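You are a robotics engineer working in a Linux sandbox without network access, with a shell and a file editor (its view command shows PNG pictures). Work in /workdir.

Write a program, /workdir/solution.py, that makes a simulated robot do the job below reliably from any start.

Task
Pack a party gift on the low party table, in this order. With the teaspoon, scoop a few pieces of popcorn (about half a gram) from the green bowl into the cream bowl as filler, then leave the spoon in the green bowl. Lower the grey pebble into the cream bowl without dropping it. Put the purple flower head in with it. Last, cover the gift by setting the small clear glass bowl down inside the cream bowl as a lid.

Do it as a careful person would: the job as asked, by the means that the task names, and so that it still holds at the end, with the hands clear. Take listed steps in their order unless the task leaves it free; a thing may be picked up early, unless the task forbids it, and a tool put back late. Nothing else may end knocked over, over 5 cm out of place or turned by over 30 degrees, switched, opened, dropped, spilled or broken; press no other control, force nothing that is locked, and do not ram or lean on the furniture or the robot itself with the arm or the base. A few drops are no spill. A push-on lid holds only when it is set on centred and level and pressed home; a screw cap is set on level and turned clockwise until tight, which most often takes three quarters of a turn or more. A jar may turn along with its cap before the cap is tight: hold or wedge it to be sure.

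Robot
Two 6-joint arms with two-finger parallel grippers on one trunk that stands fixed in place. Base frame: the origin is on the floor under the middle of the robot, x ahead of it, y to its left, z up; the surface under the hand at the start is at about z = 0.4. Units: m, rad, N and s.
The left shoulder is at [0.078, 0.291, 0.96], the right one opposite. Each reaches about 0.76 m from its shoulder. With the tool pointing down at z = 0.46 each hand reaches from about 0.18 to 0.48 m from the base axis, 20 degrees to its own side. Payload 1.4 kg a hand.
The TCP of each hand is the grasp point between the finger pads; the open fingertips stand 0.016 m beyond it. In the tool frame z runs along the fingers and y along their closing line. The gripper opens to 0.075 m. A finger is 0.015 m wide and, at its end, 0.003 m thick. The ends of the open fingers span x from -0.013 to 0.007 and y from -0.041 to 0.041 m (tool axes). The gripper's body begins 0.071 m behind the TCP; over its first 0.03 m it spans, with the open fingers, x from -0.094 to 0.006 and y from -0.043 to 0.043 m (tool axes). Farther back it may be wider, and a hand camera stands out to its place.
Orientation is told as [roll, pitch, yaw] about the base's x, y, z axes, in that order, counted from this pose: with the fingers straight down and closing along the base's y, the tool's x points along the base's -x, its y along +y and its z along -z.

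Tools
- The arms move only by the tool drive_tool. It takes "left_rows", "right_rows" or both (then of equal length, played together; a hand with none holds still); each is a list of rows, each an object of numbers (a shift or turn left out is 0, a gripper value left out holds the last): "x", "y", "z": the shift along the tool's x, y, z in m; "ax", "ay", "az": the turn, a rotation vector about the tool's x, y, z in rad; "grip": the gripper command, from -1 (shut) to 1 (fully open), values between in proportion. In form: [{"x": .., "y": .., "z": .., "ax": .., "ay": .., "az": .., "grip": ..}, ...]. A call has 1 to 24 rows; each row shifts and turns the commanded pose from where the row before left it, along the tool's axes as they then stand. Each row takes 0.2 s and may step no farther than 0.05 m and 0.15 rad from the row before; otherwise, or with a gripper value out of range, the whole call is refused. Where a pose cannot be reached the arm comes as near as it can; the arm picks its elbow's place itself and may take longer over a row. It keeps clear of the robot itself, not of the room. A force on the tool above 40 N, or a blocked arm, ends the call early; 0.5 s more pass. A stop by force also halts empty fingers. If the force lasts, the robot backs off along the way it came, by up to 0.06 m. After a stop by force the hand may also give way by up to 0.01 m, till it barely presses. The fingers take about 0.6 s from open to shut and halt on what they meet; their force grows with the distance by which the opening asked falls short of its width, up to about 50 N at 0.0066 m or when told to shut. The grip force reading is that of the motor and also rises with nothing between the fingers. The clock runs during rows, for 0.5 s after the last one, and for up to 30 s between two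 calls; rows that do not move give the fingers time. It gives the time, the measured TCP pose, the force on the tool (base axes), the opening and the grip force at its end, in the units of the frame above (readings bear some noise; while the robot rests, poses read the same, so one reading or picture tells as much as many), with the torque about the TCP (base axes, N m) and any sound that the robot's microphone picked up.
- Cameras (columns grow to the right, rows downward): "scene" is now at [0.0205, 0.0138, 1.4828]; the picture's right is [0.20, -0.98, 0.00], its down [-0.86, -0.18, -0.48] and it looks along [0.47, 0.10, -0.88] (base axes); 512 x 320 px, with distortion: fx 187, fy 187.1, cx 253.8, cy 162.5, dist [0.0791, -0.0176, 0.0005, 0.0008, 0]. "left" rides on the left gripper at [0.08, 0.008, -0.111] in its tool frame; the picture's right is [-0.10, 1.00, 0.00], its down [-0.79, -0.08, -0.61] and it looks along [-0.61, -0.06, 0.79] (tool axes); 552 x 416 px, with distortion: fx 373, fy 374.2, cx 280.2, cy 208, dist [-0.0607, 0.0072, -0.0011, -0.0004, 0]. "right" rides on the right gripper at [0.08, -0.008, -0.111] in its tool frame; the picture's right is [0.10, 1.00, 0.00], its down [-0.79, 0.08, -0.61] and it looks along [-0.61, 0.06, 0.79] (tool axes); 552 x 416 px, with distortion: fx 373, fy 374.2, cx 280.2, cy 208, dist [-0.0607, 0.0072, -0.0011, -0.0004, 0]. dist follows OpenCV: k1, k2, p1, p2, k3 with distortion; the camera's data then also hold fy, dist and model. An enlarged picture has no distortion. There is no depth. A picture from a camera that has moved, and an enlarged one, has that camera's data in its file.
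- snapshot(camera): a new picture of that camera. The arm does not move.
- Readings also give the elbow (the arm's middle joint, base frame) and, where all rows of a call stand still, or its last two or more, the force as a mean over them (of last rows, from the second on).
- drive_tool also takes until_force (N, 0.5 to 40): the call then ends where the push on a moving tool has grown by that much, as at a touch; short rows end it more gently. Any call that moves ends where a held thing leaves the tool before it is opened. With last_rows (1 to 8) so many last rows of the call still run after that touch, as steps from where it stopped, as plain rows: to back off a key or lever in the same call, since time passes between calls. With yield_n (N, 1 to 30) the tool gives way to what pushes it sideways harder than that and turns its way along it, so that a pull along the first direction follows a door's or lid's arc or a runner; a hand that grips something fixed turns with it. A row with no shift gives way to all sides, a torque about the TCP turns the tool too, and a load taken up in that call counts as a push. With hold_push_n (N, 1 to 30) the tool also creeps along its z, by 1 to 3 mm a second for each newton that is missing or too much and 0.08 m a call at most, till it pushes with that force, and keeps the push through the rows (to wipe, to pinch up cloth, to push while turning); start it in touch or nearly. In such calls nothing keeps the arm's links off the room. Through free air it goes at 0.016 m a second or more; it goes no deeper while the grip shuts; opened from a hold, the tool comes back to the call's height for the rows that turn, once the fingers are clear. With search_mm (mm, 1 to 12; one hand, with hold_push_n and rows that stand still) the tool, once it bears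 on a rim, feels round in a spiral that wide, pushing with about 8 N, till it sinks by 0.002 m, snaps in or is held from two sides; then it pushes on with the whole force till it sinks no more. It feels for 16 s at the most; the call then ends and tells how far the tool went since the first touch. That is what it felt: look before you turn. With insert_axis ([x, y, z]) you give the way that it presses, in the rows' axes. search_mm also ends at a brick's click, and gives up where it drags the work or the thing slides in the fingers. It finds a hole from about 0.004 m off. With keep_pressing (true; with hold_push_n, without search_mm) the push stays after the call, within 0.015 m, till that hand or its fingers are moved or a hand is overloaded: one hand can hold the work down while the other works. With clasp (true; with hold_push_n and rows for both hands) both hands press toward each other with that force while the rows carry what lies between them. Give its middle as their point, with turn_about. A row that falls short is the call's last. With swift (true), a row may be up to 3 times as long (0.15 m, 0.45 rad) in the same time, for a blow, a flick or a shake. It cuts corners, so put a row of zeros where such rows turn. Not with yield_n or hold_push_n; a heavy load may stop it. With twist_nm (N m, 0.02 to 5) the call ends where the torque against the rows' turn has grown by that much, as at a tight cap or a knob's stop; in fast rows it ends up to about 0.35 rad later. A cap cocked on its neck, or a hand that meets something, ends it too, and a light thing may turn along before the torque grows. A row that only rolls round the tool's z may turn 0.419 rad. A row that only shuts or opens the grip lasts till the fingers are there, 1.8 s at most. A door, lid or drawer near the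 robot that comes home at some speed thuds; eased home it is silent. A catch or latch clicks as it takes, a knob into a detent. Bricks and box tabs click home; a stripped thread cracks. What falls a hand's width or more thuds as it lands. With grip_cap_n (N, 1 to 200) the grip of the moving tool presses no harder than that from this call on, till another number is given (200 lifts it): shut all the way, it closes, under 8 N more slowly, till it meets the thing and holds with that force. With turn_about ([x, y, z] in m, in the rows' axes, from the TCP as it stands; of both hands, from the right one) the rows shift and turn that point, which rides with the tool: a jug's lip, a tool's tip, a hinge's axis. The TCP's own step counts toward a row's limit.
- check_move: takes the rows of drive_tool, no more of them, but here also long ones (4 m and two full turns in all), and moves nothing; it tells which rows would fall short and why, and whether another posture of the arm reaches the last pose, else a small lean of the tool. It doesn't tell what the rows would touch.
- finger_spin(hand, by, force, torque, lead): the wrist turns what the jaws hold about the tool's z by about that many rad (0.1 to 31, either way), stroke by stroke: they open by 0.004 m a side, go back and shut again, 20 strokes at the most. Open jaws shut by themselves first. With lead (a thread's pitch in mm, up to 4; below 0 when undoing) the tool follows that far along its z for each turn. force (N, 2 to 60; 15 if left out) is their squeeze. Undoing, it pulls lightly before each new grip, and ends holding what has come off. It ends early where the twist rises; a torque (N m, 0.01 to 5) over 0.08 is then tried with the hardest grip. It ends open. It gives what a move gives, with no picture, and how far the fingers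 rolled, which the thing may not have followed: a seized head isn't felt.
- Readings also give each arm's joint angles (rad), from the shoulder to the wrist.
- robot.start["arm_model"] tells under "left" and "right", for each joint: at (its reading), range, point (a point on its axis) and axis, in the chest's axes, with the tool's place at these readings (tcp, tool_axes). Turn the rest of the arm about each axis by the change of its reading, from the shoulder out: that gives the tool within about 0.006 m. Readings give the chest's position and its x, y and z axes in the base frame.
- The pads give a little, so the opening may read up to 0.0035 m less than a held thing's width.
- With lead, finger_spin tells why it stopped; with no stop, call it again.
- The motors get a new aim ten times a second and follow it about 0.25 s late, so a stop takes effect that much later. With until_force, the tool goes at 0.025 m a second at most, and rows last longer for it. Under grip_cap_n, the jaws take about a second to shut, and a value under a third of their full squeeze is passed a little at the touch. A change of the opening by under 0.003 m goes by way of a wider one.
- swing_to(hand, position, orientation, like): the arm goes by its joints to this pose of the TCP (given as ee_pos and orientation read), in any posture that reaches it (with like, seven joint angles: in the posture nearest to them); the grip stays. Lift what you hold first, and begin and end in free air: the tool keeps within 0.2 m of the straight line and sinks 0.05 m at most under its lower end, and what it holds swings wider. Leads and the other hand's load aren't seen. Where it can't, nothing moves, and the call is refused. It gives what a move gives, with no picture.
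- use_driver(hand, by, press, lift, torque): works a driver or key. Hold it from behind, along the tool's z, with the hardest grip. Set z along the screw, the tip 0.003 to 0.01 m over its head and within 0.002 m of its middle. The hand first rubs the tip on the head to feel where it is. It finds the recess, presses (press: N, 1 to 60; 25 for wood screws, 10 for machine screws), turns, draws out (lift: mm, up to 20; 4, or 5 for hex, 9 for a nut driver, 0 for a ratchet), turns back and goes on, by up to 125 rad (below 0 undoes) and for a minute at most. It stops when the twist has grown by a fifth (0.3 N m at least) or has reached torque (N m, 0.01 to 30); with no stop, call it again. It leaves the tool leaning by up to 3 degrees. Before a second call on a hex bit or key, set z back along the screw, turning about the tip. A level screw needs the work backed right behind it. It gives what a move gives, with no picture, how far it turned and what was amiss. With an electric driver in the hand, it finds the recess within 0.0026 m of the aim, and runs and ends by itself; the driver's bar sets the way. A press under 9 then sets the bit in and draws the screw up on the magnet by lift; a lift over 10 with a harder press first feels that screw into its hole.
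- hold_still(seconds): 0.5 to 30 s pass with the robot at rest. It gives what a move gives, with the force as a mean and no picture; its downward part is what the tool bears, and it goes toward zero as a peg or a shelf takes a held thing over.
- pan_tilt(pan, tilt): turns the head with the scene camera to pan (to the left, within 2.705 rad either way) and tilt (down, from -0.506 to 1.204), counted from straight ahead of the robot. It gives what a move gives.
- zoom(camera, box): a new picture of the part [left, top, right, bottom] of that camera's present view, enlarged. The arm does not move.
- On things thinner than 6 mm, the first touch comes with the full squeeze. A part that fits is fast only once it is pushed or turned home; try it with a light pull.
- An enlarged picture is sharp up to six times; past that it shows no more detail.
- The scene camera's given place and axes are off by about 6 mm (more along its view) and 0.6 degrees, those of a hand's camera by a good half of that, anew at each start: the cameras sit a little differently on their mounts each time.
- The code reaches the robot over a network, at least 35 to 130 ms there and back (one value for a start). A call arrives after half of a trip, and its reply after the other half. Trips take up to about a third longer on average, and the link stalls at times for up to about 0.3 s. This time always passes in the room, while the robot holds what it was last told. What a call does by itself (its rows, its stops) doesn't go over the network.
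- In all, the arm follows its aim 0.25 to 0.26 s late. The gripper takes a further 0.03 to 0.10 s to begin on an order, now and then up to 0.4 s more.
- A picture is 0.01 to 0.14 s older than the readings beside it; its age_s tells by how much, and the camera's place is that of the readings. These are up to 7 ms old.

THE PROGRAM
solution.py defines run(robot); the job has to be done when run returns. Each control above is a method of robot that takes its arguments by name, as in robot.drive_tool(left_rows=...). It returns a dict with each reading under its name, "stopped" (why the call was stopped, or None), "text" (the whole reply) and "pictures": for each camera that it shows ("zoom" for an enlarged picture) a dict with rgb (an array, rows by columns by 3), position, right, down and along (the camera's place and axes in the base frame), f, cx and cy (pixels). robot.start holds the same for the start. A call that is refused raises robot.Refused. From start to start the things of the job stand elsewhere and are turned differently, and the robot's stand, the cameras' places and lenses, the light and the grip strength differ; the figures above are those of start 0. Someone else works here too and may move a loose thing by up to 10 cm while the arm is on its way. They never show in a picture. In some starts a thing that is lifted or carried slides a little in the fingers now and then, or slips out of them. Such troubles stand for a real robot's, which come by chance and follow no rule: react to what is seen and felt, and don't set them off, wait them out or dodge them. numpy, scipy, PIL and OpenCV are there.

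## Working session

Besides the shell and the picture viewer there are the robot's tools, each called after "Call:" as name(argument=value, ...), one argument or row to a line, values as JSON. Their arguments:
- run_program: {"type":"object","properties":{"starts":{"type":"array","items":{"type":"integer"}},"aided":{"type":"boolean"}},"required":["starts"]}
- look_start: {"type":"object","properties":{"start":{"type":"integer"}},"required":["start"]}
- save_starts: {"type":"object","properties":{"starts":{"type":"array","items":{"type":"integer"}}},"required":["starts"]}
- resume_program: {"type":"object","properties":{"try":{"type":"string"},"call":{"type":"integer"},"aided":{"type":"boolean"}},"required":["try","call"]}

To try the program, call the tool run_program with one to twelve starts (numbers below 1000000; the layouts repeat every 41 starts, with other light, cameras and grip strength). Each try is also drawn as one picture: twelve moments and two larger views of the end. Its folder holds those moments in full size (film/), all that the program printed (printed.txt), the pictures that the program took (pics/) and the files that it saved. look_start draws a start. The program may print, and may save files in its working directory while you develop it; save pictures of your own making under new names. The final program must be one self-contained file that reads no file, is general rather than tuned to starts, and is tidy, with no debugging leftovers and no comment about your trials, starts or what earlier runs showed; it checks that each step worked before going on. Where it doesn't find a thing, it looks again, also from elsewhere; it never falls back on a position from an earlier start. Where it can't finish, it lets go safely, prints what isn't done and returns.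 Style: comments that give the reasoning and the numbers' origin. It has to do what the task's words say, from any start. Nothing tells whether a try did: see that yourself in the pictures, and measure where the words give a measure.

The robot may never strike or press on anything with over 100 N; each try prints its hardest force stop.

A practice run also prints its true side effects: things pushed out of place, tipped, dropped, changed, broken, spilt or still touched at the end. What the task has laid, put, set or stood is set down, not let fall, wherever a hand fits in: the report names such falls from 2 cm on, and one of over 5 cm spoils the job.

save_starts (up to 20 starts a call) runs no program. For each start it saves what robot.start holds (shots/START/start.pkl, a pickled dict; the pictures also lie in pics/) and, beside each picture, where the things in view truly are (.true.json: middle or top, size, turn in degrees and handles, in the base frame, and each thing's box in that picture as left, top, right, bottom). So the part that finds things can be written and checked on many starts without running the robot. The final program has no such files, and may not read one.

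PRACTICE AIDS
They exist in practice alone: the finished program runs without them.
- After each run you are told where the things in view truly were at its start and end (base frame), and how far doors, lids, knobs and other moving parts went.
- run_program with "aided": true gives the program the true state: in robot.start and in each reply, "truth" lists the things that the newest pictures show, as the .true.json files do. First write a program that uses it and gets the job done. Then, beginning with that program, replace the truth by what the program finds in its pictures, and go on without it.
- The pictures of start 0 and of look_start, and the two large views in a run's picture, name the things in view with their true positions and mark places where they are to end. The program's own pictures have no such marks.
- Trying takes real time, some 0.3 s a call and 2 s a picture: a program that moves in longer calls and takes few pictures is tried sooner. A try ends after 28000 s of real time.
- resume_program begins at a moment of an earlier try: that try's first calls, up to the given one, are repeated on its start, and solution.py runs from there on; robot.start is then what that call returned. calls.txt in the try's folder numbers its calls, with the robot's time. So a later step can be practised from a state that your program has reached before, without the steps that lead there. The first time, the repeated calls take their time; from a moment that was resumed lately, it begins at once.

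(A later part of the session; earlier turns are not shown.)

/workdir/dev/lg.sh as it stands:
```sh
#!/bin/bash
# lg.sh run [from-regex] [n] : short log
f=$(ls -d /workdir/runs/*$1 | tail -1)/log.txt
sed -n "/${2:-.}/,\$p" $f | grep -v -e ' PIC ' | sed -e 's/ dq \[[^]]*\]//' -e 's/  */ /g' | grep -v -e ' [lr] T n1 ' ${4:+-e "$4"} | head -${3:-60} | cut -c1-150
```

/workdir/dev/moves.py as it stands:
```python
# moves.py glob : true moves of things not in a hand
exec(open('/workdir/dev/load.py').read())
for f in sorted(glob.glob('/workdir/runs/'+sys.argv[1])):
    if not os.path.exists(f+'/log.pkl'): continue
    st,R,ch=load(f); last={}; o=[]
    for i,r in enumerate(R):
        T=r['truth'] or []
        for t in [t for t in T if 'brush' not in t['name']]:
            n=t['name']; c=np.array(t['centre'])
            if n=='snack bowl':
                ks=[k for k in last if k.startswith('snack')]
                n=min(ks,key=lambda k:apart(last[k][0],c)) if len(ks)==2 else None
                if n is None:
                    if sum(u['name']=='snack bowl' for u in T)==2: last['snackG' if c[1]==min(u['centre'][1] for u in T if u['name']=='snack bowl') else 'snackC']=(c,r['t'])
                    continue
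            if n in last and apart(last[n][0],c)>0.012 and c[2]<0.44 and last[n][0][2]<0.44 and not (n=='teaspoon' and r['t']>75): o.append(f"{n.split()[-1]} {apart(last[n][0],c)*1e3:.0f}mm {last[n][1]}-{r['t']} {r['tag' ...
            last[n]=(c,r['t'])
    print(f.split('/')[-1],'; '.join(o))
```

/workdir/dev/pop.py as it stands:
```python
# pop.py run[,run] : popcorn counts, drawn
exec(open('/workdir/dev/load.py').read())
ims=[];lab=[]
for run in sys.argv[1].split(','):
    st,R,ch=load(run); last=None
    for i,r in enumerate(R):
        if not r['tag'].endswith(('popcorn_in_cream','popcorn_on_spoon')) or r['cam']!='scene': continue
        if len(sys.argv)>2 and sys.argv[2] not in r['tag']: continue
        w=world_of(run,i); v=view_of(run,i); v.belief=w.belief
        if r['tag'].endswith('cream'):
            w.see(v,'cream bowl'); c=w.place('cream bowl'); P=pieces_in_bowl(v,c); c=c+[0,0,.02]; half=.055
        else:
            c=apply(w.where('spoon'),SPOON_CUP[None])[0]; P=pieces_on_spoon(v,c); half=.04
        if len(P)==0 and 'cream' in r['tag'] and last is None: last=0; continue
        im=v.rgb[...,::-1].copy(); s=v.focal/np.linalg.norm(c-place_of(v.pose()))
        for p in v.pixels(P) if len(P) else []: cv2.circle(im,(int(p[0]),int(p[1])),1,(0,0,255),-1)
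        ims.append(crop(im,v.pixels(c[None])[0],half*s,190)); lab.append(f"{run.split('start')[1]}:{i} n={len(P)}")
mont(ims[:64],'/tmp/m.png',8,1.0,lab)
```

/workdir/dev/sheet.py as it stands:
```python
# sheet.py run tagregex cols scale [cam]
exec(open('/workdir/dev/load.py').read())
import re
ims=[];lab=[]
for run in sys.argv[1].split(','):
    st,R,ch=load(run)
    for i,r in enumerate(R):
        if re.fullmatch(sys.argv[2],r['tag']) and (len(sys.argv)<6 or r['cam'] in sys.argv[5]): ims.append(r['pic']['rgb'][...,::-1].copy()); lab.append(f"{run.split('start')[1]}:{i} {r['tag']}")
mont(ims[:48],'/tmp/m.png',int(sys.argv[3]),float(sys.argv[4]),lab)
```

Call:
run_program(
  starts=[11,10,19,20,21,22,24,25,26,27],
  aided=true,
)

```text
start 11: the program ran to its end; ended at 128 s after 103 calls; force stops 0; side effects: none; picture: runs/027_start11/film.png
truly, at the start (base frame, m): teaspoon middle [0.545, -0.272, 0.407], turned -78.0 degrees; snack bowl middle [0.426, -0.154, 0.431], turned 83.0 degrees; snack bowl middle [0.421, 0.03, 0.431], turned -95.0 degrees; painted pebble middle [0.491, 0.19, 0.416], turned 180.0 degrees; fresh flower head middle [0.482, 0.327, 0.406], turned 53.0 degrees; glass rinse bowl middle [0.49, 0.19, 0.42], turned 180.0 degrees; fine paint brush middle [0.392, 0.228, 0.403], turned 0.0 degrees; fine paint brush middle [0.385, 0.226, 0.403], turned 0.0 degrees; fine paint brush middle [0.378, 0.224, 0.403], turned 0.0 degrees; fine paint brush middle [0.371, 0.222, 0.403], turned -1.0 degrees; fine paint brush middle [0.363, 0.22, 0.403], turned -1.0 degrees; fine paint brush middle [0.356, 0.228, 0.403], turned -1.0 degrees; fine paint brush middle [0.349, 0.226, 0.403], turned -1.0 degrees; glass goblet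 middle [0.688, 0.049, 0.49], turned 100.0 degrees; large clay pot middle [0.767, 0.193, 0.476], turned 33.0 degrees; large clay saucer middle [0.767, 0.193, 0.411], turned -67.0 degrees
truly, at the end (base frame, m): teaspoon middle [0.495, -0.274, 0.407], turned -1.0 degrees; snack bowl middle [0.426, -0.154, 0.431], turned 83.0 degrees; snack bowl middle [0.421, 0.03, 0.431], turned -95.0 degrees; painted pebble middle [0.491, 0.19, 0.416], turned 180.0 degrees; fresh flower head middle [0.482, 0.327, 0.406], turned 53.0 degrees; glass rinse bowl middle [0.49, 0.19, 0.42], turned 180.0 degrees; fine paint brush middle [0.356, 0.228, 0.403], turned -1.0 degrees; fine paint brush middle [0.349, 0.226, 0.403], turned -1.0 degrees; fine paint brush middle [0.392, 0.228, 0.403], turned 0.0 degrees; fine paint brush middle [0.385, 0.226, 0.403], turned 0.0 degrees; fine paint brush middle [0.378, 0.224, 0.403], turned 0.0 degrees; fine paint brush middle [0.371, 0.222, 0.403], turned -1.0 degrees; fine paint brush middle [0.363, 0.22, 0.403], turned -1.0 degrees
truly, parts that move: candle switch slides from 0 (shut) to 9 (open) mm: 9 at the start, 9 to 9 on the way, 9 at the end; flip lid turns from 0 (shut) to 150 (open) degrees: -0 at the start, -0 to -0 on the way, -0 at the end; flip lid turns from 0 (shut) to 150 (open) degrees: -0 at the start, -0 to -0 on the way, -0 at the end; flip lid turns from 0 (shut) to 150 (open) degrees: -0 at the start, -0 to -0 on the way, -0 at the end; flip lid turns from 0 (shut) to 150 (open) degrees: -0 at the start, -0 to -0 on the way, -0 at the end
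scoop_popcorn: the spoon is not where it was
scoop_popcorn: the spoon is not where it was
scoop_popcorn: the spoon is not where it was
Not done: scoop the popcorn into the cream bowl; leave the spoon in the green bowl; lower the pebble into the cream bowl; put the flower in with it; cover the gift with the glass bowl

start 10: the program ran to its end; ended at 443 s after 312 calls; force stops 0; side effects: none; picture: runs/027_start10/film.png
truly, at the start (base frame, m): teaspoon middle [0.527, -0.289, 0.407], turned 57.0 degrees; snack bowl middle [0.432, -0.133, 0.431], turned -178.0 degrees; snack bowl middle [0.45, 0.03, 0.431], turned 180.0 degrees; painted pebble middle [0.492, 0.189, 0.416], turned 180.0 degrees; fresh flower head middle [0.607, 0.22, 0.406], turned 82.0 degrees; glass rinse bowl middle [0.49, 0.19, 0.42], turned 180.0 degrees; fine paint brush middle [0.363, 0.219, 0.403], turned -1.0 degrees; fine paint brush middle [0.371, 0.221, 0.403], turned -1.0 degrees; fine paint brush middle [0.378, 0.223, 0.403], turned 0.0 degrees; fine paint brush middle [0.385, 0.225, 0.403], turned 0.0 degrees; fine paint brush middle [0.392, 0.227, 0.403], turned 0.0 degrees; fine paint brush middle [0.349, 0.225, 0.403], turned -1.0 degrees; fine paint brush middle [0.356, 0.227, 0.403], turned -1.0 degrees; glass goblet middle [0.688, 0.049, 0.49], turned 100.0 degrees; flameless candle middle [0.723, -0.116, 0.473], turned -30.0 degrees; candle switch middle [0.709, -0.142, 0.424], slid to 0.009 (shut 0.0, open 0.009)
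truly, at the end (base frame, m): teaspoon middle [0.42, -0.164, 0.443], turned 75.0 degrees; snack bowl middle [0.432, -0.133, 0.431], turned -178.0 degrees; snack bowl middle [0.45, 0.03, 0.431], turned -180.0 degrees; glass rinse bowl middle [0.456, 0.023, 0.448], turned 160.0 degrees; fine paint brush middle [0.356, 0.227, 0.403], turned -1.0 degrees; fine paint brush middle [0.349, 0.225, 0.403], turned -1.0 degrees; fine paint brush middle [0.392, 0.227, 0.403], turned 0.0 degrees; fine paint brush middle [0.385, 0.225, 0.403], turned 0.0 degrees; fine paint brush middle [0.378, 0.223, 0.403], turned 0.0 degrees; fine paint brush middle [0.371, 0.221, 0.403], turned -1.0 degrees; fine paint brush middle [0.363, 0.219, 0.403], turned -1.0 degrees
truly, parts that move: candle switch slides from 0 (shut) to 9 (open) mm: 9 at the start, 9 to 9 on the way, 9 at the end; flip lid turns from 0 (shut) to 150 (open) degrees: -0 at the start, -0 to -0 on the way, -0 at the end; flip lid turns from 0 (shut) to 150 (open) degrees: -0 at the start, -0 to -0 on the way, -0 at the end; flip lid turns from 0 (shut) to 150 (open) degrees: -0 at the start, -0 to -0 on the way, -0 at the end; flip lid turns from 0 (shut) to 150 (open) degrees: -0 at the start, -0 to -0 on the way, -0 at the end
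The gift is packed.

start 19: the program ran to its end; ended at 421 s after 283 calls; force stops 0; side effects: none; picture: runs/027_start19/film.png
truly, at the start (base frame, m): teaspoon middle [0.421, -0.426, 0.407], turned -140.0 degrees; snack bowl middle [0.321, -0.19, 0.431], turned 80.0 degrees; snack bowl middle [0.365, -0.015, 0.431], turned -4.0 degrees; painted pebble middle [0.441, 0.139, 0.416], turned 180.0 degrees; fresh flower head middle [0.497, 0.278, 0.406], turned 99.0 degrees; glass rinse bowl middle [0.44, 0.14, 0.42], turned 180.0 degrees; fine paint brush middle [0.342, 0.177, 0.403], turned 0.0 degrees; fine paint brush middle [0.335, 0.175, 0.403], turned 0.0 degrees; fine paint brush middle [0.328, 0.173, 0.403], turned 0.0 degrees; fine paint brush middle [0.321, 0.171, 0.403], turned -1.0 degrees; fine paint brush middle [0.313, 0.169, 0.403], turned -1.0 degrees; fine paint brush middle [0.306, 0.177, 0.403], turned -1.0 degrees; fine paint brush middle [0.299, 0.175, 0.403], turned -1.0 degrees; flameless candle middle [0.673, -0.166, 0.473], turned -30.0 degrees; glass goblet middle [0.638, -0.001, 0.49], turned 100.0 degrees; candle switch middle [0.659, -0.192, 0.424], slid to 0.009 (shut 0.0, open 0.009)
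truly, at the end (base frame, m): teaspoon middle [0.309, -0.222, 0.444], turned 74.0 degrees; snack bowl middle [0.321, -0.19, 0.431], turned 80.0 degrees; snack bowl middle [0.364, -0.016, 0.431], turned -4.0 degrees; glass rinse bowl middle [0.363, -0.022, 0.453], turned 132.0 degrees; fine paint brush middle [0.306, 0.177, 0.403], turned -1.0 degrees; fine paint brush middle [0.342, 0.177, 0.403], turned 0.0 degrees; fine paint brush middle [0.335, 0.175, 0.403], turned 0.0 degrees; fine paint brush middle [0.299, 0.175, 0.403], turned -1.0 degrees; fine paint brush middle [0.328, 0.173, 0.403], turned 0.0 degrees; fine paint brush middle [0.321, 0.171, 0.403], turned -1.0 degrees; fine paint brush middle [0.313, 0.169, 0.403], turned -1.0 degrees
truly, parts that move: candle switch slides from 0 (shut) to 9 (open) mm: 9 at the start, 9 to 9 on the way, 9 at the end; flip lid turns from 0 (shut) to 150 (open) degrees: -0 at the start, -0 to -0 on the way, -0 at the end; flip lid turns from 0 (shut) to 150 (open) degrees: -0 at the start, -0 to -0 on the way, -0 at the end; flip lid turns from 0 (shut) to 150 (open) degrees: -0 at the start, -0 to -0 on the way, -0 at the end; flip lid turns from 0 (shut) to 150 (open) degrees: -0 at the start, -0 to -0 on the way, -0 at the end; flip lid turns from 0 (shut) to 150 (open) degrees: -0 at the start, -0 to -0 on the way, -0 at the end
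The gift is packed.

start 20: the program ran to its end; ended at 479 s after 333 calls; force stops 0; side effects: none; picture: runs/027_start20/film.png
truly, at the start (base frame, m): teaspoon middle [0.392, -0.408, 0.407], turned 175.0 degrees; snack bowl middle [0.468, -0.198, 0.431], turned -14.0 degrees; snack bowl middle [0.442, -0.017, 0.431], turned 82.0 degrees; painted pebble middle [0.491, 0.139, 0.416], turned 180.0 degrees; fresh flower head middle [0.599, 0.226, 0.406], turned 118.0 degrees; glass rinse bowl middle [0.49, 0.14, 0.42], turned 180.0 degrees; fine paint brush middle [0.363, 0.169, 0.403], turned -1.0 degrees; fine paint brush middle [0.371, 0.171, 0.403], turned -1.0 degrees; fine paint brush middle [0.378, 0.173, 0.403], turned 0.0 degrees; fine paint brush middle [0.385, 0.175, 0.403], turned 0.0 degrees; fine paint brush middle [0.392, 0.177, 0.403], turned 0.0 degrees; fine paint brush middle [0.356, 0.177, 0.403], turned -1.0 degrees; fine paint brush middle [0.349, 0.175, 0.403], turned -1.0 degrees; flameless candle middle [0.723, -0.166, 0.473], turned -30.0 degrees; candle switch middle [0.709, -0.192, 0.424], slid to 0.009 (shut 0.0, open 0.009); glass goblet middle [0.688, -0.001, 0.49], turned 100.0 degrees
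truly, at the end (base frame, m): teaspoon middle [0.45, -0.227, 0.444], turned 65.0 degrees; snack bowl middle [0.468, -0.198, 0.431], turned -14.0 degrees; snack bowl middle [0.442, -0.021, 0.431], turned 81.0 degrees; glass rinse bowl middle [0.448, -0.021, 0.456], turned 150.0 degrees; fine paint brush middle [0.356, 0.177, 0.403], turned -1.0 degrees; fine paint brush middle [0.349, 0.175, 0.403], turned -1.0 degrees; fine paint brush middle [0.392, 0.177, 0.403], turned 0.0 degrees; fine paint brush middle [0.385, 0.175, 0.403], turned 0.0 degrees; fine paint brush middle [0.378, 0.173, 0.403], turned 0.0 degrees; fine paint brush middle [0.371, 0.171, 0.403], turned -1.0 degrees; fine paint brush middle [0.363, 0.169, 0.403], turned -1.0 degrees
truly, parts that move: candle switch slides from 0 (shut) to 9 (open) mm: 9 at the start, 9 to 9 on the way, 9 at the end; flip lid turns from 0 (shut) to 150 (open) degrees: -0 at the start, -0 to -0 on the way, -0 at the end; flip lid turns from 0 (shut) to 150 (open) degrees: -0 at the start, -0 to -0 on the way, -0 at the end; flip lid turns from 0 (shut) to 150 (open) degrees: -0 at the start, -0 to -0 on the way, -0 at the end; flip lid turns from 0 (shut) to 150 (open) degrees: -0 at the start, -0 to -0 on the way, -0 at the end; flip lid turns from 0 (shut) to 150 (open) degrees: -0 at the start, -0 to -0 on the way, -0 at the end
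scoop_popcorn: the spoon is not where it was
set_lid: the cream bowl is not where it was
The gift is packed.

start 21: the program ran to its end; ended at 433 s after 272 calls; force stops 0; side effects: none; picture: runs/027_start21/film.png
truly, at the start (base frame, m): teaspoon middle [0.321, -0.34, 0.407], turned 102.0 degrees; snack bowl middle [0.425, -0.154, 0.431], turned -10.0 degrees; snack bowl middle [0.334, 0.029, 0.431], turned -169.0 degrees; painted pebble middle [0.441, 0.19, 0.416], turned 180.0 degrees; fresh flower head middle [0.544, 0.301, 0.406], turned 47.0 degrees; glass rinse bowl middle [0.44, 0.19, 0.42], turned 180.0 degrees; fine paint brush middle [0.342, 0.228, 0.403], turned 0.0 degrees; fine paint brush middle [0.335, 0.226, 0.403], turned 0.0 degrees; fine paint brush middle [0.328, 0.224, 0.403], turned 0.0 degrees; fine paint brush middle [0.321, 0.222, 0.403], turned -1.0 degrees; fine paint brush middle [0.313, 0.22, 0.403], turned -1.0 degrees; fine paint brush middle [0.306, 0.228, 0.403], turned -1.0 degrees; fine paint brush middle [0.299, 0.226, 0.403], turned -1.0 degrees; flameless candle middle [0.673, -0.116, 0.473], turned -30.0 degrees; glass goblet middle [0.638, 0.049, 0.49], turned 100.0 degrees; candle switch middle [0.659, -0.141, 0.424], slid to 0.009 (shut 0.0, open 0.009)
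truly, at the end (base frame, m): teaspoon middle [0.426, -0.182, 0.442], turned 90.0 degrees; snack bowl middle [0.425, -0.154, 0.431], turned -10.0 degrees; snack bowl middle [0.334, 0.029, 0.431], turned -169.0 degrees; glass rinse bowl middle [0.338, 0.022, 0.456], turned 118.0 degrees; fine paint brush middle [0.342, 0.228, 0.403], turned 0.0 degrees; fine paint brush middle [0.306, 0.228, 0.403], turned -1.0 degrees; fine paint brush middle [0.335, 0.226, 0.403], turned 0.0 degrees; fine paint brush middle [0.328, 0.224, 0.403], turned 0.0 degrees; fine paint brush middle [0.299, 0.226, 0.403], turned -1.0 degrees; fine paint brush middle [0.321, 0.222, 0.403], turned -1.0 degrees; fine paint brush middle [0.313, 0.22, 0.403], turned -1.0 degrees
truly, parts that move: candle switch slides from 0 (shut) to 9 (open) mm: 9 at the start, 9 to 9 on the way, 9 at the end; flip lid turns from 0 (shut) to 150 (open) degrees: -0 at the start, -0 to -0 on the way, -0 at the end; flip lid turns from 0 (shut) to 150 (open) degrees: -0 at the start, -0 to -0 on the way, -0 at the end; flip lid turns from 0 (shut) to 150 (open) degrees: -0 at the start, -0 to -0 on the way, -0 at the end
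The gift is packed.

start 22: the program ran to its end; ended at 341 s after 221 calls; force stops 0; side effects: none; picture: runs/027_start22/film.png
truly, at the start (base frame, m): teaspoon middle [0.364, -0.273, 0.407], turned -31.0 degrees; snack bowl middle [0.44, -0.13, 0.431], turned 180.0 degrees; snack bowl middle [0.461, 0.032, 0.431], turned -87.0 degrees; painted pebble middle [0.492, 0.189, 0.416], turned 180.0 degrees; fresh flower head middle [0.564, 0.31, 0.406], turned 110.0 degrees; glass rinse bowl middle [0.49, 0.19, 0.42], turned 180.0 degrees; fine paint brush middle [0.378, 0.223, 0.403], turned 0.0 degrees; fine paint brush middle [0.385, 0.225, 0.403], turned 0.0 degrees; fine paint brush middle [0.371, 0.221, 0.403], turned -1.0 degrees; fine paint brush middle [0.392, 0.227, 0.403], turned 0.0 degrees; fine paint brush middle [0.363, 0.219, 0.403], turned -1.0 degrees; fine paint brush middle [0.356, 0.227, 0.403], turned -1.0 degrees; fine paint brush middle [0.349, 0.225, 0.403], turned -1.0 degrees; flameless candle middle [0.723, -0.116, 0.473], turned -30.0 degrees; candle switch middle [0.709, -0.142, 0.424], slid to 0.009 (shut 0.0, open 0.009); glass goblet middle [0.688, 0.049, 0.49], turned 100.0 degrees
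truly, at the end (base frame, m): teaspoon middle [0.434, -0.164, 0.444], turned 85.0 degrees; snack bowl middle [0.44, -0.13, 0.431], turned 180.0 degrees; snack bowl middle [0.459, 0.033, 0.431], turned -86.0 degrees; glass rinse bowl middle [0.459, 0.029, 0.447], turned 162.0 degrees; fine paint brush middle [0.356, 0.227, 0.403], turned -1.0 degrees; fine paint brush middle [0.349, 0.225, 0.403], turned -1.0 degrees; fine paint brush middle [0.392, 0.227, 0.403], turned 0.0 degrees; fine paint brush middle [0.385, 0.225, 0.403], turned 0.0 degrees; fine paint brush middle [0.378, 0.223, 0.403], turned 0.0 degrees; fine paint brush middle [0.371, 0.221, 0.403], turned -1.0 degrees; fine paint brush middle [0.363, 0.219, 0.403], turned -1.0 degrees
truly, parts that move: candle switch slides from 0 (shut) to 9 (open) mm: 9 at the start, 9 to 9 on the way, 9 at the end; flip lid turns from 0 (shut) to 150 (open) degrees: -0 at the start, -0 to -0 on the way, -0 at the end; flip lid turns from 0 (shut) to 150 (open) degrees: -0 at the start, -0 to -0 on the way, -0 at the end; flip lid turns from 0 (shut) to 150 (open) degrees: -0 at the start, -0 to -0 on the way, -0 at the end; flip lid turns from 0 (shut) to 150 (open) degrees: -0 at the start, -0 to -0 on the way, -0 at the end; flip lid turns from 0 (shut) to 150 (open) degrees: -0 at the start, -0 to -0 on the way, -0 at the end
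The gift is packed.

start 24: the program ran to its end; ended at 496 s after 334 calls; force stops 0; side effects: none; picture: runs/027_start24/film.png
truly, at the start (base frame, m): teaspoon middle [0.511, -0.245, 0.407], turned 177.0 degrees; snack bowl middle [0.407, -0.086, 0.431], turned 81.0 degrees; snack bowl middle [0.45, 0.08, 0.431], turned -180.0 degrees; painted pebble middle [0.491, 0.24, 0.416], turned 180.0 degrees; fresh flower head middle [0.61, 0.254, 0.406], turned -73.0 degrees; glass rinse bowl middle [0.49, 0.24, 0.42], turned 180.0 degrees; fine paint brush middle [0.392, 0.278, 0.403], turned 0.0 degrees; fine paint brush middle [0.385, 0.276, 0.403], turned 0.0 degrees; fine paint brush middle [0.378, 0.274, 0.403], turned 0.0 degrees; fine paint brush middle [0.371, 0.272, 0.403], turned -1.0 degrees; fine paint brush middle [0.363, 0.27, 0.403], turned -1.0 degrees; fine paint brush middle [0.356, 0.278, 0.403], turned -1.0 degrees; fine paint brush middle [0.349, 0.276, 0.403], turned -1.0 degrees; glass goblet middle [0.688, 0.099, 0.49], turned 100.0 degrees; large clay pot middle [0.767, 0.243, 0.476], turned 33.0 degrees
truly, at the end (base frame, m): teaspoon middle [0.399, -0.118, 0.443], turned 84.0 degrees; snack bowl middle [0.407, -0.086, 0.431], turned 81.0 degrees; snack bowl middle [0.451, 0.08, 0.431], turned 180.0 degrees; fresh flower head middle [0.422, 0.062, 0.423], turned -72.0 degrees; glass rinse bowl middle [0.456, 0.079, 0.447], turned 148.0 degrees; fine paint brush middle [0.356, 0.278, 0.403], turned -1.0 degrees; fine paint brush middle [0.349, 0.276, 0.403], turned -1.0 degrees; fine paint brush middle [0.385, 0.276, 0.403], turned 0.0 degrees; fine paint brush middle [0.392, 0.278, 0.403], turned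 0.0 degrees; fine paint brush middle [0.378, 0.274, 0.403], turned 0.0 degrees; fine paint brush middle [0.371, 0.272, 0.403], turned -1.0 degrees; fine paint brush middle [0.363, 0.27, 0.403], turned -1.0 degrees
truly, parts that move: candle switch slides from 0 (shut) to 9 (open) mm: 9 at the start, 9 to 9 on the way, 9 at the end; flip lid turns from 0 (shut) to 150 (open) degrees: -0 at the start, -0 to -0 on the way, -0 at the end; flip lid turns from 0 (shut) to 150 (open) degrees: -0 at the start, -0 to -0 on the way, -0 at the end; flip lid turns from 0 (shut) to 150 (open) degrees: -0 at the start, -0 to -0 on the way, -0 at the end; flip lid turns from 0 (shut) to 150 (open) degrees: -0 at the start, -0 to -0 on the way, -0 at the end; flip lid turns from 0 (shut) to 150 (open) degrees: -0 at the start, -0 to -0 on the way, -0 at the end
set_lid: the fingers missed the glass bowl
The gift is packed.

start 25: the program ran to its end; ended at 279 s after 198 calls; force stops 0; side effects: none; picture: runs/027_start25/film.png
truly, at the start (base frame, m): teaspoon middle [0.497, -0.387, 0.407], turned 48.0 degrees; snack bowl middle [0.383, -0.204, 0.431], turned 148.0 degrees; snack bowl middle [0.4, -0.02, 0.431], turned 180.0 degrees; painted pebble middle [0.441, 0.139, 0.416], turned 180.0 degrees; fresh flower head middle [0.413, 0.27, 0.406], turned -173.0 degrees; glass rinse bowl middle [0.44, 0.14, 0.42], turned 180.0 degrees; fine paint brush middle [0.342, 0.177, 0.403], turned 0.0 degrees; fine paint brush middle [0.335, 0.175, 0.403], turned 0.0 degrees; fine paint brush middle [0.328, 0.173, 0.403], turned 0.0 degrees; fine paint brush middle [0.321, 0.171, 0.403], turned -1.0 degrees; fine paint brush middle [0.313, 0.169,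 0.403], turned -1.0 degrees; fine paint brush middle [0.306, 0.177, 0.403], turned -1.0 degrees; fine paint brush middle [0.299, 0.175, 0.403], turned -1.0 degrees; glass goblet middle [0.638, -0.001, 0.49], turned 100.0 degrees; large clay pot middle [0.717, 0.143, 0.476], turned 33.0 degrees; flameless candle middle [0.673, -0.166, 0.473], turned -30.0 degrees
truly, at the end (base frame, m): teaspoon middle [0.373, -0.237, 0.444], turned 61.0 degrees; snack bowl middle [0.383, -0.204, 0.431], turned 148.0 degrees; snack bowl middle [0.397, -0.019, 0.431], turned -178.0 degrees; glass rinse bowl middle [0.399, -0.023, 0.448], turned 146.0 degrees; fine paint brush middle [0.306, 0.177, 0.403], turned -1.0 degrees; fine paint brush middle [0.342, 0.177, 0.403], turned 0.0 degrees; fine paint brush middle [0.335, 0.175, 0.403], turned 0.0 degrees; fine paint brush middle [0.299, 0.175, 0.403], turned -1.0 degrees; fine paint brush middle [0.328, 0.173, 0.403], turned 0.0 degrees; fine paint brush middle [0.321, 0.171, 0.403], turned -1.0 degrees; fine paint brush middle [0.313, 0.169, 0.403], turned -1.0 degrees
truly, parts that move: flip lid turns from 0 (shut) to 150 (open) degrees: -0 at the start, -0 to -0 on the way, -0 at the end; flip lid turns from 0 (shut) to 150 (open) degrees: -0 at the start, -0 to -0 on the way, -0 at the end; candle switch slides from 0 (shut) to 9 (open) mm: 9 at the start, 9 to 9 on the way, 9 at the end; flip lid turns from 0 (shut) to 150 (open) degrees: -0 at the start, -0 to -0 on the way, -0 at the end; flip lid turns from 0 (shut) to 150 (open) degrees: -0 at the start, -0 to -0 on the way, -0 at the end; flip lid turns from 0 (shut) to 150 (open) degrees: -0 at the start, -0 to -0 on the way, -0 at the end; flip lid turns from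 0 (shut) to 150 (open) degrees: -0 at the start, -0 to -0 on the way, -0 at the end
The gift is packed.

start 26: the program ran to its end; ended at 406 s after 256 calls; force stops 0; side effects: none; picture: runs/027_start26/film.png
truly, at the start (base frame, m): teaspoon middle [0.318, -0.303, 0.407], turned -9.0 degrees; snack bowl middle [0.347, -0.095, 0.431], turned -165.0 degrees; snack bowl middle [0.424, 0.088, 0.431], turned 84.0 degrees; painted pebble middle [0.441, 0.24, 0.416], turned 180.0 degrees; fresh flower head middle [0.464, 0.359, 0.406], turned 108.0 degrees; glass rinse bowl middle [0.44, 0.24, 0.42], turned 180.0 degrees; fine paint brush middle [0.342, 0.278, 0.403], turned 0.0 degrees; fine paint brush middle [0.335, 0.276, 0.403], turned 0.0 degrees; fine paint brush middle [0.328, 0.274, 0.403], turned 0.0 degrees; fine paint brush middle [0.321, 0.272, 0.403], turned -1.0 degrees; fine paint brush middle [0.313, 0.27, 0.403], turned -1.0 degrees; fine paint brush middle [0.306, 0.278, 0.403], turned -1.0 degrees; fine paint brush middle [0.299, 0.276, 0.403], turned -1.0 degrees; glass goblet middle [0.638, 0.099, 0.49], turned 100.0 degrees; large clay pot middle [0.717, 0.243, 0.476], turned 33.0 degrees; flameless candle middle [0.673, -0.066, 0.473], turned -30.0 degrees
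truly, at the end (base frame, m): teaspoon middle [0.343, -0.132, 0.445], turned 87.0 degrees; snack bowl middle [0.347, -0.095, 0.431], turned -165.0 degrees; snack bowl middle [0.424, 0.088, 0.431], turned 84.0 degrees; glass rinse bowl middle [0.426, 0.082, 0.454], turned 140.0 degrees; fine paint brush middle [0.342, 0.278, 0.403], turned 0.0 degrees; fine paint brush middle [0.335, 0.276, 0.403], turned 0.0 degrees; fine paint brush middle [0.328, 0.274, 0.403], turned 0.0 degrees; fine paint brush middle [0.306, 0.278, 0.403], turned -1.0 degrees; fine paint brush middle [0.321, 0.272, 0.403], turned -1.0 degrees; fine paint brush middle [0.299, 0.276, 0.403], turned -1.0 degrees; fine paint brush middle [0.313, 0.27, 0.403], turned -1.0 degrees
truly, parts that move: flip lid turns from 0 (shut) to 150 (open) degrees: -0 at the start, -0 to -0 on the way, -0 at the end; candle switch slides from 0 (shut) to 9 (open) mm: 9 at the start, 9 to 9 on the way, 9 at the end
put_flower: the flower is not where it was
The gift is packed.

start 27: the program ran to its end; ended at 534 s after 372 calls; force stops 0; side effects: none; picture: runs/027_start27/film.png
truly, at the start (base frame, m): teaspoon middle [0.583, -0.321, 0.407], turned -108.0 degrees; snack bowl middle [0.406, -0.146, 0.431], turned -161.0 degrees; snack bowl middle [0.368, 0.039, 0.431], turned 4.0 degrees; painted pebble middle [0.491, 0.19, 0.416], turned 180.0 degrees; fresh flower head middle [0.614, 0.248, 0.406], turned 164.0 degrees; glass rinse bowl middle [0.49, 0.19, 0.42], turned 180.0 degrees; fine paint brush middle [0.392, 0.228, 0.403], turned 0.0 degrees; fine paint brush middle [0.385, 0.226, 0.403], turned 0.0 degrees; fine paint brush middle [0.378, 0.224, 0.403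], turned 0.0 degrees; fine paint brush middle [0.371, 0.222, 0.403], turned -1.0 degrees; fine paint brush middle [0.363, 0.22, 0.403], turned -1.0 degrees; fine paint brush middle [0.356, 0.228, 0.403], turned -1.0 degrees; fine paint brush middle [0.349, 0.226, 0.403], turned -1.0 degrees; glass goblet middle [0.688, 0.049, 0.49], turned 100.0 degrees; flameless candle middle [0.723, -0.116, 0.473], turned -30.0 degrees; candle switch middle [0.709, -0.141, 0.424], slid to 0.009 (shut 0.0, open 0.009)
truly, at the end (base frame, m): teaspoon middle [0.401, -0.175, 0.443], turned 86.0 degrees; snack bowl middle [0.406, -0.146, 0.431], turned -161.0 degrees; snack bowl middle [0.369, 0.037, 0.431], turned 4.0 degrees; glass rinse bowl middle [0.368, 0.031, 0.447], turned 129.0 degrees; fine paint brush middle [0.356, 0.228, 0.403], turned -1.0 degrees; fine paint brush middle [0.349, 0.226, 0.403], turned -1.0 degrees; fine paint brush middle [0.392, 0.228, 0.403], turned 0.0 degrees; fine paint brush middle [0.385, 0.226, 0.403], turned 0.0 degrees; fine paint brush middle [0.378, 0.224, 0.403], turned 0.0 degrees; fine paint brush middle [0.371, 0.222, 0.403], turned -1.0 degrees; fine paint brush middle [0.363, 0.22, 0.403], turned -1.0 degrees
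truly, parts that move: candle switch slides from 0 (shut) to 9 (open) mm: 9 at the start, 9 to 9 on the way, 9 at the end; flip lid turns from 0 (shut) to 150 (open) degrees: -0 at the start, -0 to -0 on the way, -0 at the end; flip lid turns from 0 (shut) to 150 (open) degrees: -0 at the start, -0 to -0 on the way, -0 at the end; flip lid turns from 0 (shut) to 150 (open) degrees: -0 at the start, -0 to -0 on the way, -0 at the end; flip lid turns from 0 (shut) to 150 (open) degrees: -0 at the start, -0 to -0 on the way, -0 at the end; flip lid turns from 0 (shut) to 150 (open) degrees: -0 at the start, -0 to -0 on the way, -0 at the end; flip lid turns from 0 (shut) to 150 (open) degrees: -0 at the start, -0 to -0 on the way, -0 at the end; flip lid turns from 0 (shut) to 150 (open) degrees: -0 at the start, -0 to -0 on the way, -0 at the end
The gift is packed.
```

```bash
cd /workdir; python dev/sum.py 027 | cut -c1-260; for d in runs/027_*; do echo $d $(grep -a -e COUNT -e '>> tip_back' $d/log.txt | awk '{if($2==">>")printf "T "; else printf "%s%s ", ($3=="popcorn_on_spoon"?"s":"c"), $4}') "|" $(grep -a ROLL $d/log.txt | awk '{printf "%s ", $3}'); done; dev/lg.sh 027_start11 'take_spoon' 200 'bowl ok| r n| r T' | cut -c1-150 | head -70; python dev/moves.py '027_*'; python dev/sheet.py 027_start11 '.*(inspect|has_stayed).*' 5 0.58
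```

```text
start10 w5.3 [65.3 spoon [-1.8 1.2 1.8] yaw 59.0 57 tilt 20 0 w 5.3] r13x-21t20/0 set_down T-3.8 flatten_spoon w5.7 r1x-18t1/1 c0 s3 c3 s1 c4 c4 w39.1 T0.5 c2 make_way w2.7 rake_flower T2.0 set_down T0.1 w47.5 w2.7 moved@417.8 T29.6
start11 shifting_plan w4.6 T-3.6 flatten_spoon moved@83.5 [83.5 flatten_spoon the spoon is not where it was] flatten_spoon moved@101.8 [101.8 flatten_spoon the spoon is not where it was] flatten_spoon moved@120.5 [120.5 flatten_spoon the spoon is not where it 
start19 [36.1 ODD drive_tool None {'right hand out of reach, approached as far as the arm can': "row 10 (row 10: the arm would meet the robot's body; short by 0.003] shifting_plan w5.0 T-4.5 flatten_spoon w5.9 r2x-20t3/1 c0 s2 c2 s1 c3 s2 c5 c5 w39.3 T-5.4 c5 
start20 shifting_plan moved@46.2 [46.2 pinch_spoon the spoon is not where it was] shifting_plan w6.0 T3.6 flatten_spoon w5.7 r1x-17t3/1 c0 s2 c2 s3 c7 c7 w39.5 T-2.2 c7 make_way w2.9 rake_flower T2.6 set_down T0.5 w45.2 w4.3 moved@432.1 moved@434.7 moved@437.2
start21 [58.1 ODD drive_tool None {'right hand out of reach, approached as far as the arm can': 'row 4 (row 4: joint 6 at its end (1 is at the shoulder); short by 0] w6.1 r1x-23t2/0 c0 s1 c1 s2 c2 s4 s1 c3 s2 c5 c5 w38.5 T-1.7 c3 w47.7 w5.9 T34.0
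start22 w5.5 r3x-17t4/0 c0 s3 c3 s2 c4 c4 w39.0 T-2.8 c5 w44.9 w3.1 moved@314.8 F26.3
start24 shifting_plan w4.6 T-4.1 flatten_spoon w5.9 r5x-21t4/0 c0 s3 c3 s0 c3 s1 c4 c4 w39.4 T0.1 c3 make_way w4.9 rake_flower T2.4 set_down T-2.4 w47.6 w0.0 [447.3 take_glass the fingers missed the glass bowl] w5.5 F27.7
start25 w6.2 r1x-21t2/1 c0 s4 c4 c4 w39.6 T-1.9 c4 w46.6 w2.9 T33.4
start26 w6.0 r9x-21t4/1 c0 s1 c1 s1 c2 s1 c3 s1 c4 c4 w38.1 T3.5 c2 moved@321.9 [321.9 take_flower the flower is not where it was] c2 w46.8 w2.7 T33.0
start27 shifting_plan draw_in shifting_plan flatten_spoon w4.8 T-2.9 flatten_spoon w5.6 r14x-19t10/1 set_down T-1.1 flatten_spoon w5.8 r7x-19t3/0 c0 s2 c1 s2 c3 s2 c5 c5 w39.0 T-1.2 c4 make_way w4.5 rake_flower T-1.2 set_down T-2.0 w45.7 w5.7 F27.1
runs/027_start10 c0 s3 c3 s1 c4 c4 c2 | 13 1 16 35 20
runs/027_start11 |
runs/027_start19 c0 s2 c2 s1 c3 s2 c5 c5 c5 | 2 11 9 0 2
runs/027_start20 c0 s2 c2 s3 c7 c7 c7 | 1 30 18 7
runs/027_start21 c0 s1 c1 s2 c2 s4 T s1 c3 s2 c5 c5 c3 | 1 22 26 35 35 35
runs/027_start22 c0 s3 c3 s2 c4 c4 c5 | 3 36 37 36
runs/027_start24 c0 s3 c3 s0 c3 s1 c4 c4 c3 | 5 13 13 28 12
runs/027_start25 c0 s4 c4 c4 c4 | 1 23 0
runs/027_start26 c0 s1 c1 s1 c2 s1 c3 s1 c4 c4 c2 c2 | 9 31 23 31 31 31
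runs/027_start27 c0 s2 c1 s2 c3 s2 c5 c5 c4 | 14 7 26 5 27 27
 36.0 >> take_spoon
 36.0 >> has_spoon green bowl
 36.0 >> has_spoon cream bowl
 36.0 >> inspect spoon
 39.1 r n13 at [ 522.4 -260.8 516.6] err [0.7 2. 2.1] F [-7. 0. 4.6] w 75.0
 40.2 learn spoon ok shown 1.00 share 0.92 d [ 4.9 0.2 -0.5] [ 0.2 -0.4 -0.2] -> [ 542.1 -262.9 399.9] -76
 40.2 >> shifting_plan
 40.2 >> pinch_spoon
 42.0 r grip 27 cap 200 -> 27.2 0.0
 45.4 r n13 at [ 537.8 -263.7 471.1] err [-1.7 -1.2 0.5] F [-6.3 -1. 5.9] w 27.2
 45.4 >> has_stayed spoon
 46.5 learn spoon ok shown 0.66 share 0.95 d [0.5 1.8 0.2] [ 0.1 -0.4 -0.4] -> [ 543.4 -262.1 399.9] -76
 48.3 r n3 at [ 537.8 -256.8 446. ] err [ 3.1 -0.6 0.8] F [-3.9 0.2 4.3] w 27.2
 49.4 r n3 at [ 536.8 -254.8 445.7] err [2.3 1.2 0.5] F [ 1.7 0.1 -1.8] w 27.2
 50.4 r n2 at [ 532.1 -257.9 443.7] err [-2.5 -1.8 -1.6] F [ 0.3 0.2 -2. ] w 27.2
 51.6 r n3 at [ 535.4 -254.2 445.2] err [0.9 1.8 0. ] F [-2.4 -0.4 -1.9] w 27.2
 53.3 r n6 at [ 539.2 -259.4 426.1] err [-1.3 0.8 -0.5] F [-4.9 0.5 5.3] w 27.2
 58.0 TOUCH True tip -2.5 
 59.1 r grip 0 cap 200 -> 4.6 57.3
 60.5 r n4 at [ 540.8 -261. 424. ] err [-2.1 -0.6 -3.3] F [ 5.4 0.2 -5.7] w 4.6
 64.7 r n18 at [ 487.4 -270.7 430.1] err [ 0.7 -0.8 1.4] F [-2.7 0.4 2.1] w 4.4
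 70.8 TOUCH True tip -0.0 load -3.6
 70.8 >> let_go
 71.8 r grip 26 cap 200 -> 26.4 0.1
 74.4 r n10 at [ 487.6 -275.3 465.8] err [ 0.7 1.5 -0.4] F [ 3.3 1.2 -4.6] w 26.4
 74.4 >> inspect spoon
 76.6 r n7 at [ 480.2 -269.7 517.3] err [-0.7 -1.3 1.8] F [-8.3 -1.3 6.1] w 26.4
 77.6 learn spoon ok shown 0.89 share 0.94 d [ 1. 1.9 -0.3] [-0.1 0. -2.2] -> [ 493.5 -265.6 400. ] 2
 77.6 >> pinch_spoon
 77.6 >> flatten_spoon
 79.3 r grip 2 cap 200 -> 3.0 0.2
 82.5 r n13 at [ 435. -265.2 464.2] err [ 0.2 2.2 -2.5] F [-1.7 -1.1 5.3] w 3.0
 82.5 >> has_stayed spoon
 83.5 learn spoon REJ shown 0.85 share 0.83 d [0. 0. 0.] [-0. -0. -0.] -> [ 493.5 -265.6 400. ] 2
 83.5 learn spoon REJ shown 0.85 share 0.83 d [ 0. -0. 0.] [ 0. -0. -0.] -> [ 479.5 -266.5 400. ] 2
 83.5 NOT STAYED
 83.5 TROUBLE flatten_spoon the spoon is not where it was
 83.5 TROUBLE pinch_spoon the spoon is not where it was
 83.5 TROUBLE take_spoon the spoon is not where it was
 83.5 TROUBLE scoop_popcorn the spoon is not where it was
 83.5 >> recover
 87.5 r n4 at [ 438.3 -264.9 515.3] err [2.3 0.6 0.9] F [ 0.7 -1.5 -4.3] w 3.0
 87.5 >> scoop_popcorn
 88.3 l n1 at [328.4 457.4 699.3] err [-1.7 -2.6 -0.8] F [-4. -0.8 1.3] w 75.0
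 88.3 >> take_spoon
 88.3 >> has_spoon green bowl
 90.7 r n9 at [ 329.9 -462.9 700.5] err [-0.2 -2.9 0.5] F [ 3.5 -1.7 -4.6] w 3.0
 90.7 learn green bowl ok shown 1.00 share 1.00 d [-0.3 -0.2 0.5] [-0.1 0.1 -0.2] -> [ 422.4 -146.8 400.1] 3
 90.7 >> has_spoon cream bowl
 91.9 r n1 at [ 331.1 -461. 700.7] err [ 1.1 -1. 0.7] F [ 3. -2.8 -1.9] w 3.0
 91.9 learn cream bowl ok shown 1.00 share 1.00 d [ 0.3 -0.1 -1. ] [-0.1 0. 0.8] -> [412.8 36.8 400. ] 2
 91.9 >> inspect spoon
 94.9 r n10 at [ 465.3 -262.8 517.4] err [-2.5 4.3 1.9] F [-6.5 -0.6 6.3] w 3.0
 96.1 learn green bowl ok shown 0.34 share 1.00 d [-0.7 0.3 -1.2] [-0.2 0.1 -0. ] -> [ 422.8 -146.8 400.1] 3
 96.1 learn spoon ok shown 0.75 share 0.94 d [15.6 1.1 -0.2] [ 0. -0. 0.] -> [ 495. -265. 400.] 2
 96.1 >> pinch_spoon
 96.1 >> flatten_spoon
 97.6 r grip 2 cap 200 -> 3.0 0.0
 100.8 r n13 at [ 434.9 -268.6 463.2] err [-1.1 -1.9 -3.2] F [-1.9 -1.1 5. ] w 3.0
 100.8 >> has_stayed spoon
 101.8 learn spoon REJ shown 0.69 share 0.95 d [ 0. -0. -0.] [-0. -0. 0.] -> [ 495. -265. 400.] 2
 101.8 learn spoon ok shown 0.69 share 0.95 d [17.9 0.8 -6.6] [0. 1. 0.3] -> [ 510.7 -264.7 399.8] 2
 101.8 NOT STAYED
 101.8 TROUBLE flatten_spoon the spoon is not where it was
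 101.8 TROUBLE pinch_spoon the spoon is not where it was
 101.8 TROUBLE take_spoon the spoon is not where it was
 101.8 TROUBLE scoop_popcorn the spoon is not where it was
 101.8 >> recover
 105.8 r n4 at [ 446.2 -269. 517.7] err [ 4.3 -0.5 -0.1] F [-0.3 0. -3. ] w 3.0
 105.8 >> scoop_popcorn
027_start10 head 71mm 303.6-338.1 take_flower/make_way
027_start11 
027_start19 
027_start20 teaspoon 79mm 41.7-46.2 pinch_spoon/has_stayed; head 58mm 311.0-340.6 take_flower/make_way
027_start21 
027_start22 
027_start24 head 66mm 325.7-357.5 take_flower/make_way
027_start25 
027_start26 head 72mm 317.1-321.9 take_flower/has_stayed
027_start27 teaspoon 32mm 46.6-64.6 take_spoon/inspect; head 64mm 399.4-430.1 take_flower/make_way
```

View /tmp/m.png

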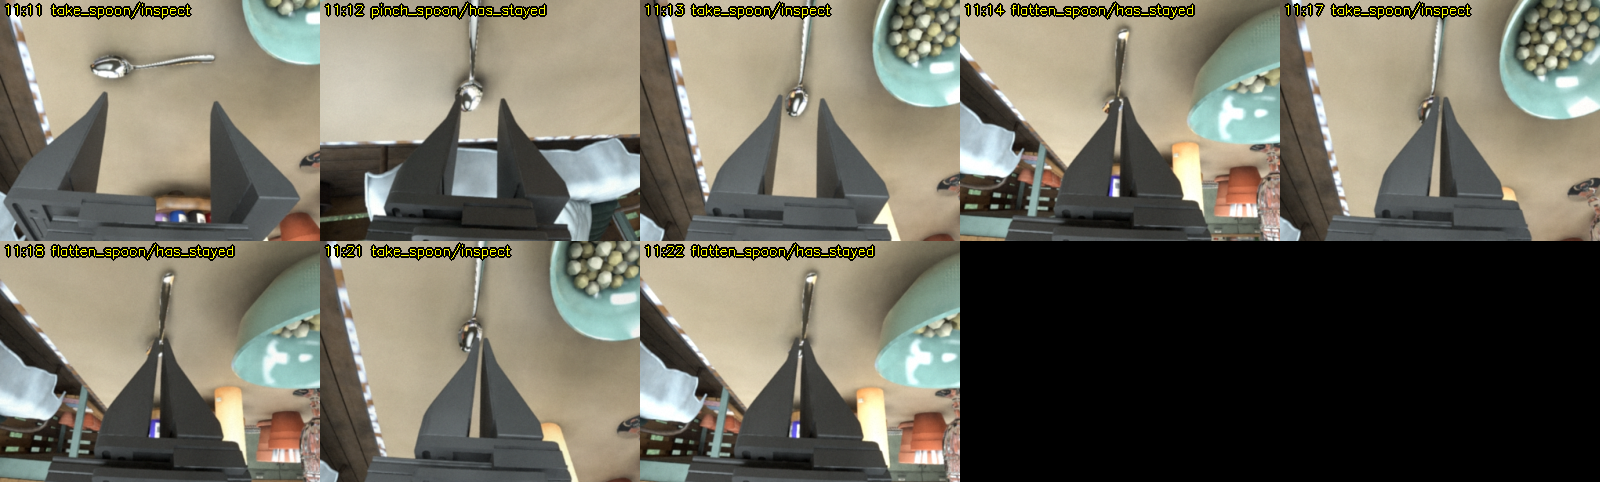

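```bash
cd /workdir; python dev/pop.py 027_start20,027_start21,027_start27,027_start22,027_start24,027_start26,027_start19 
```

```text
(no output)
```

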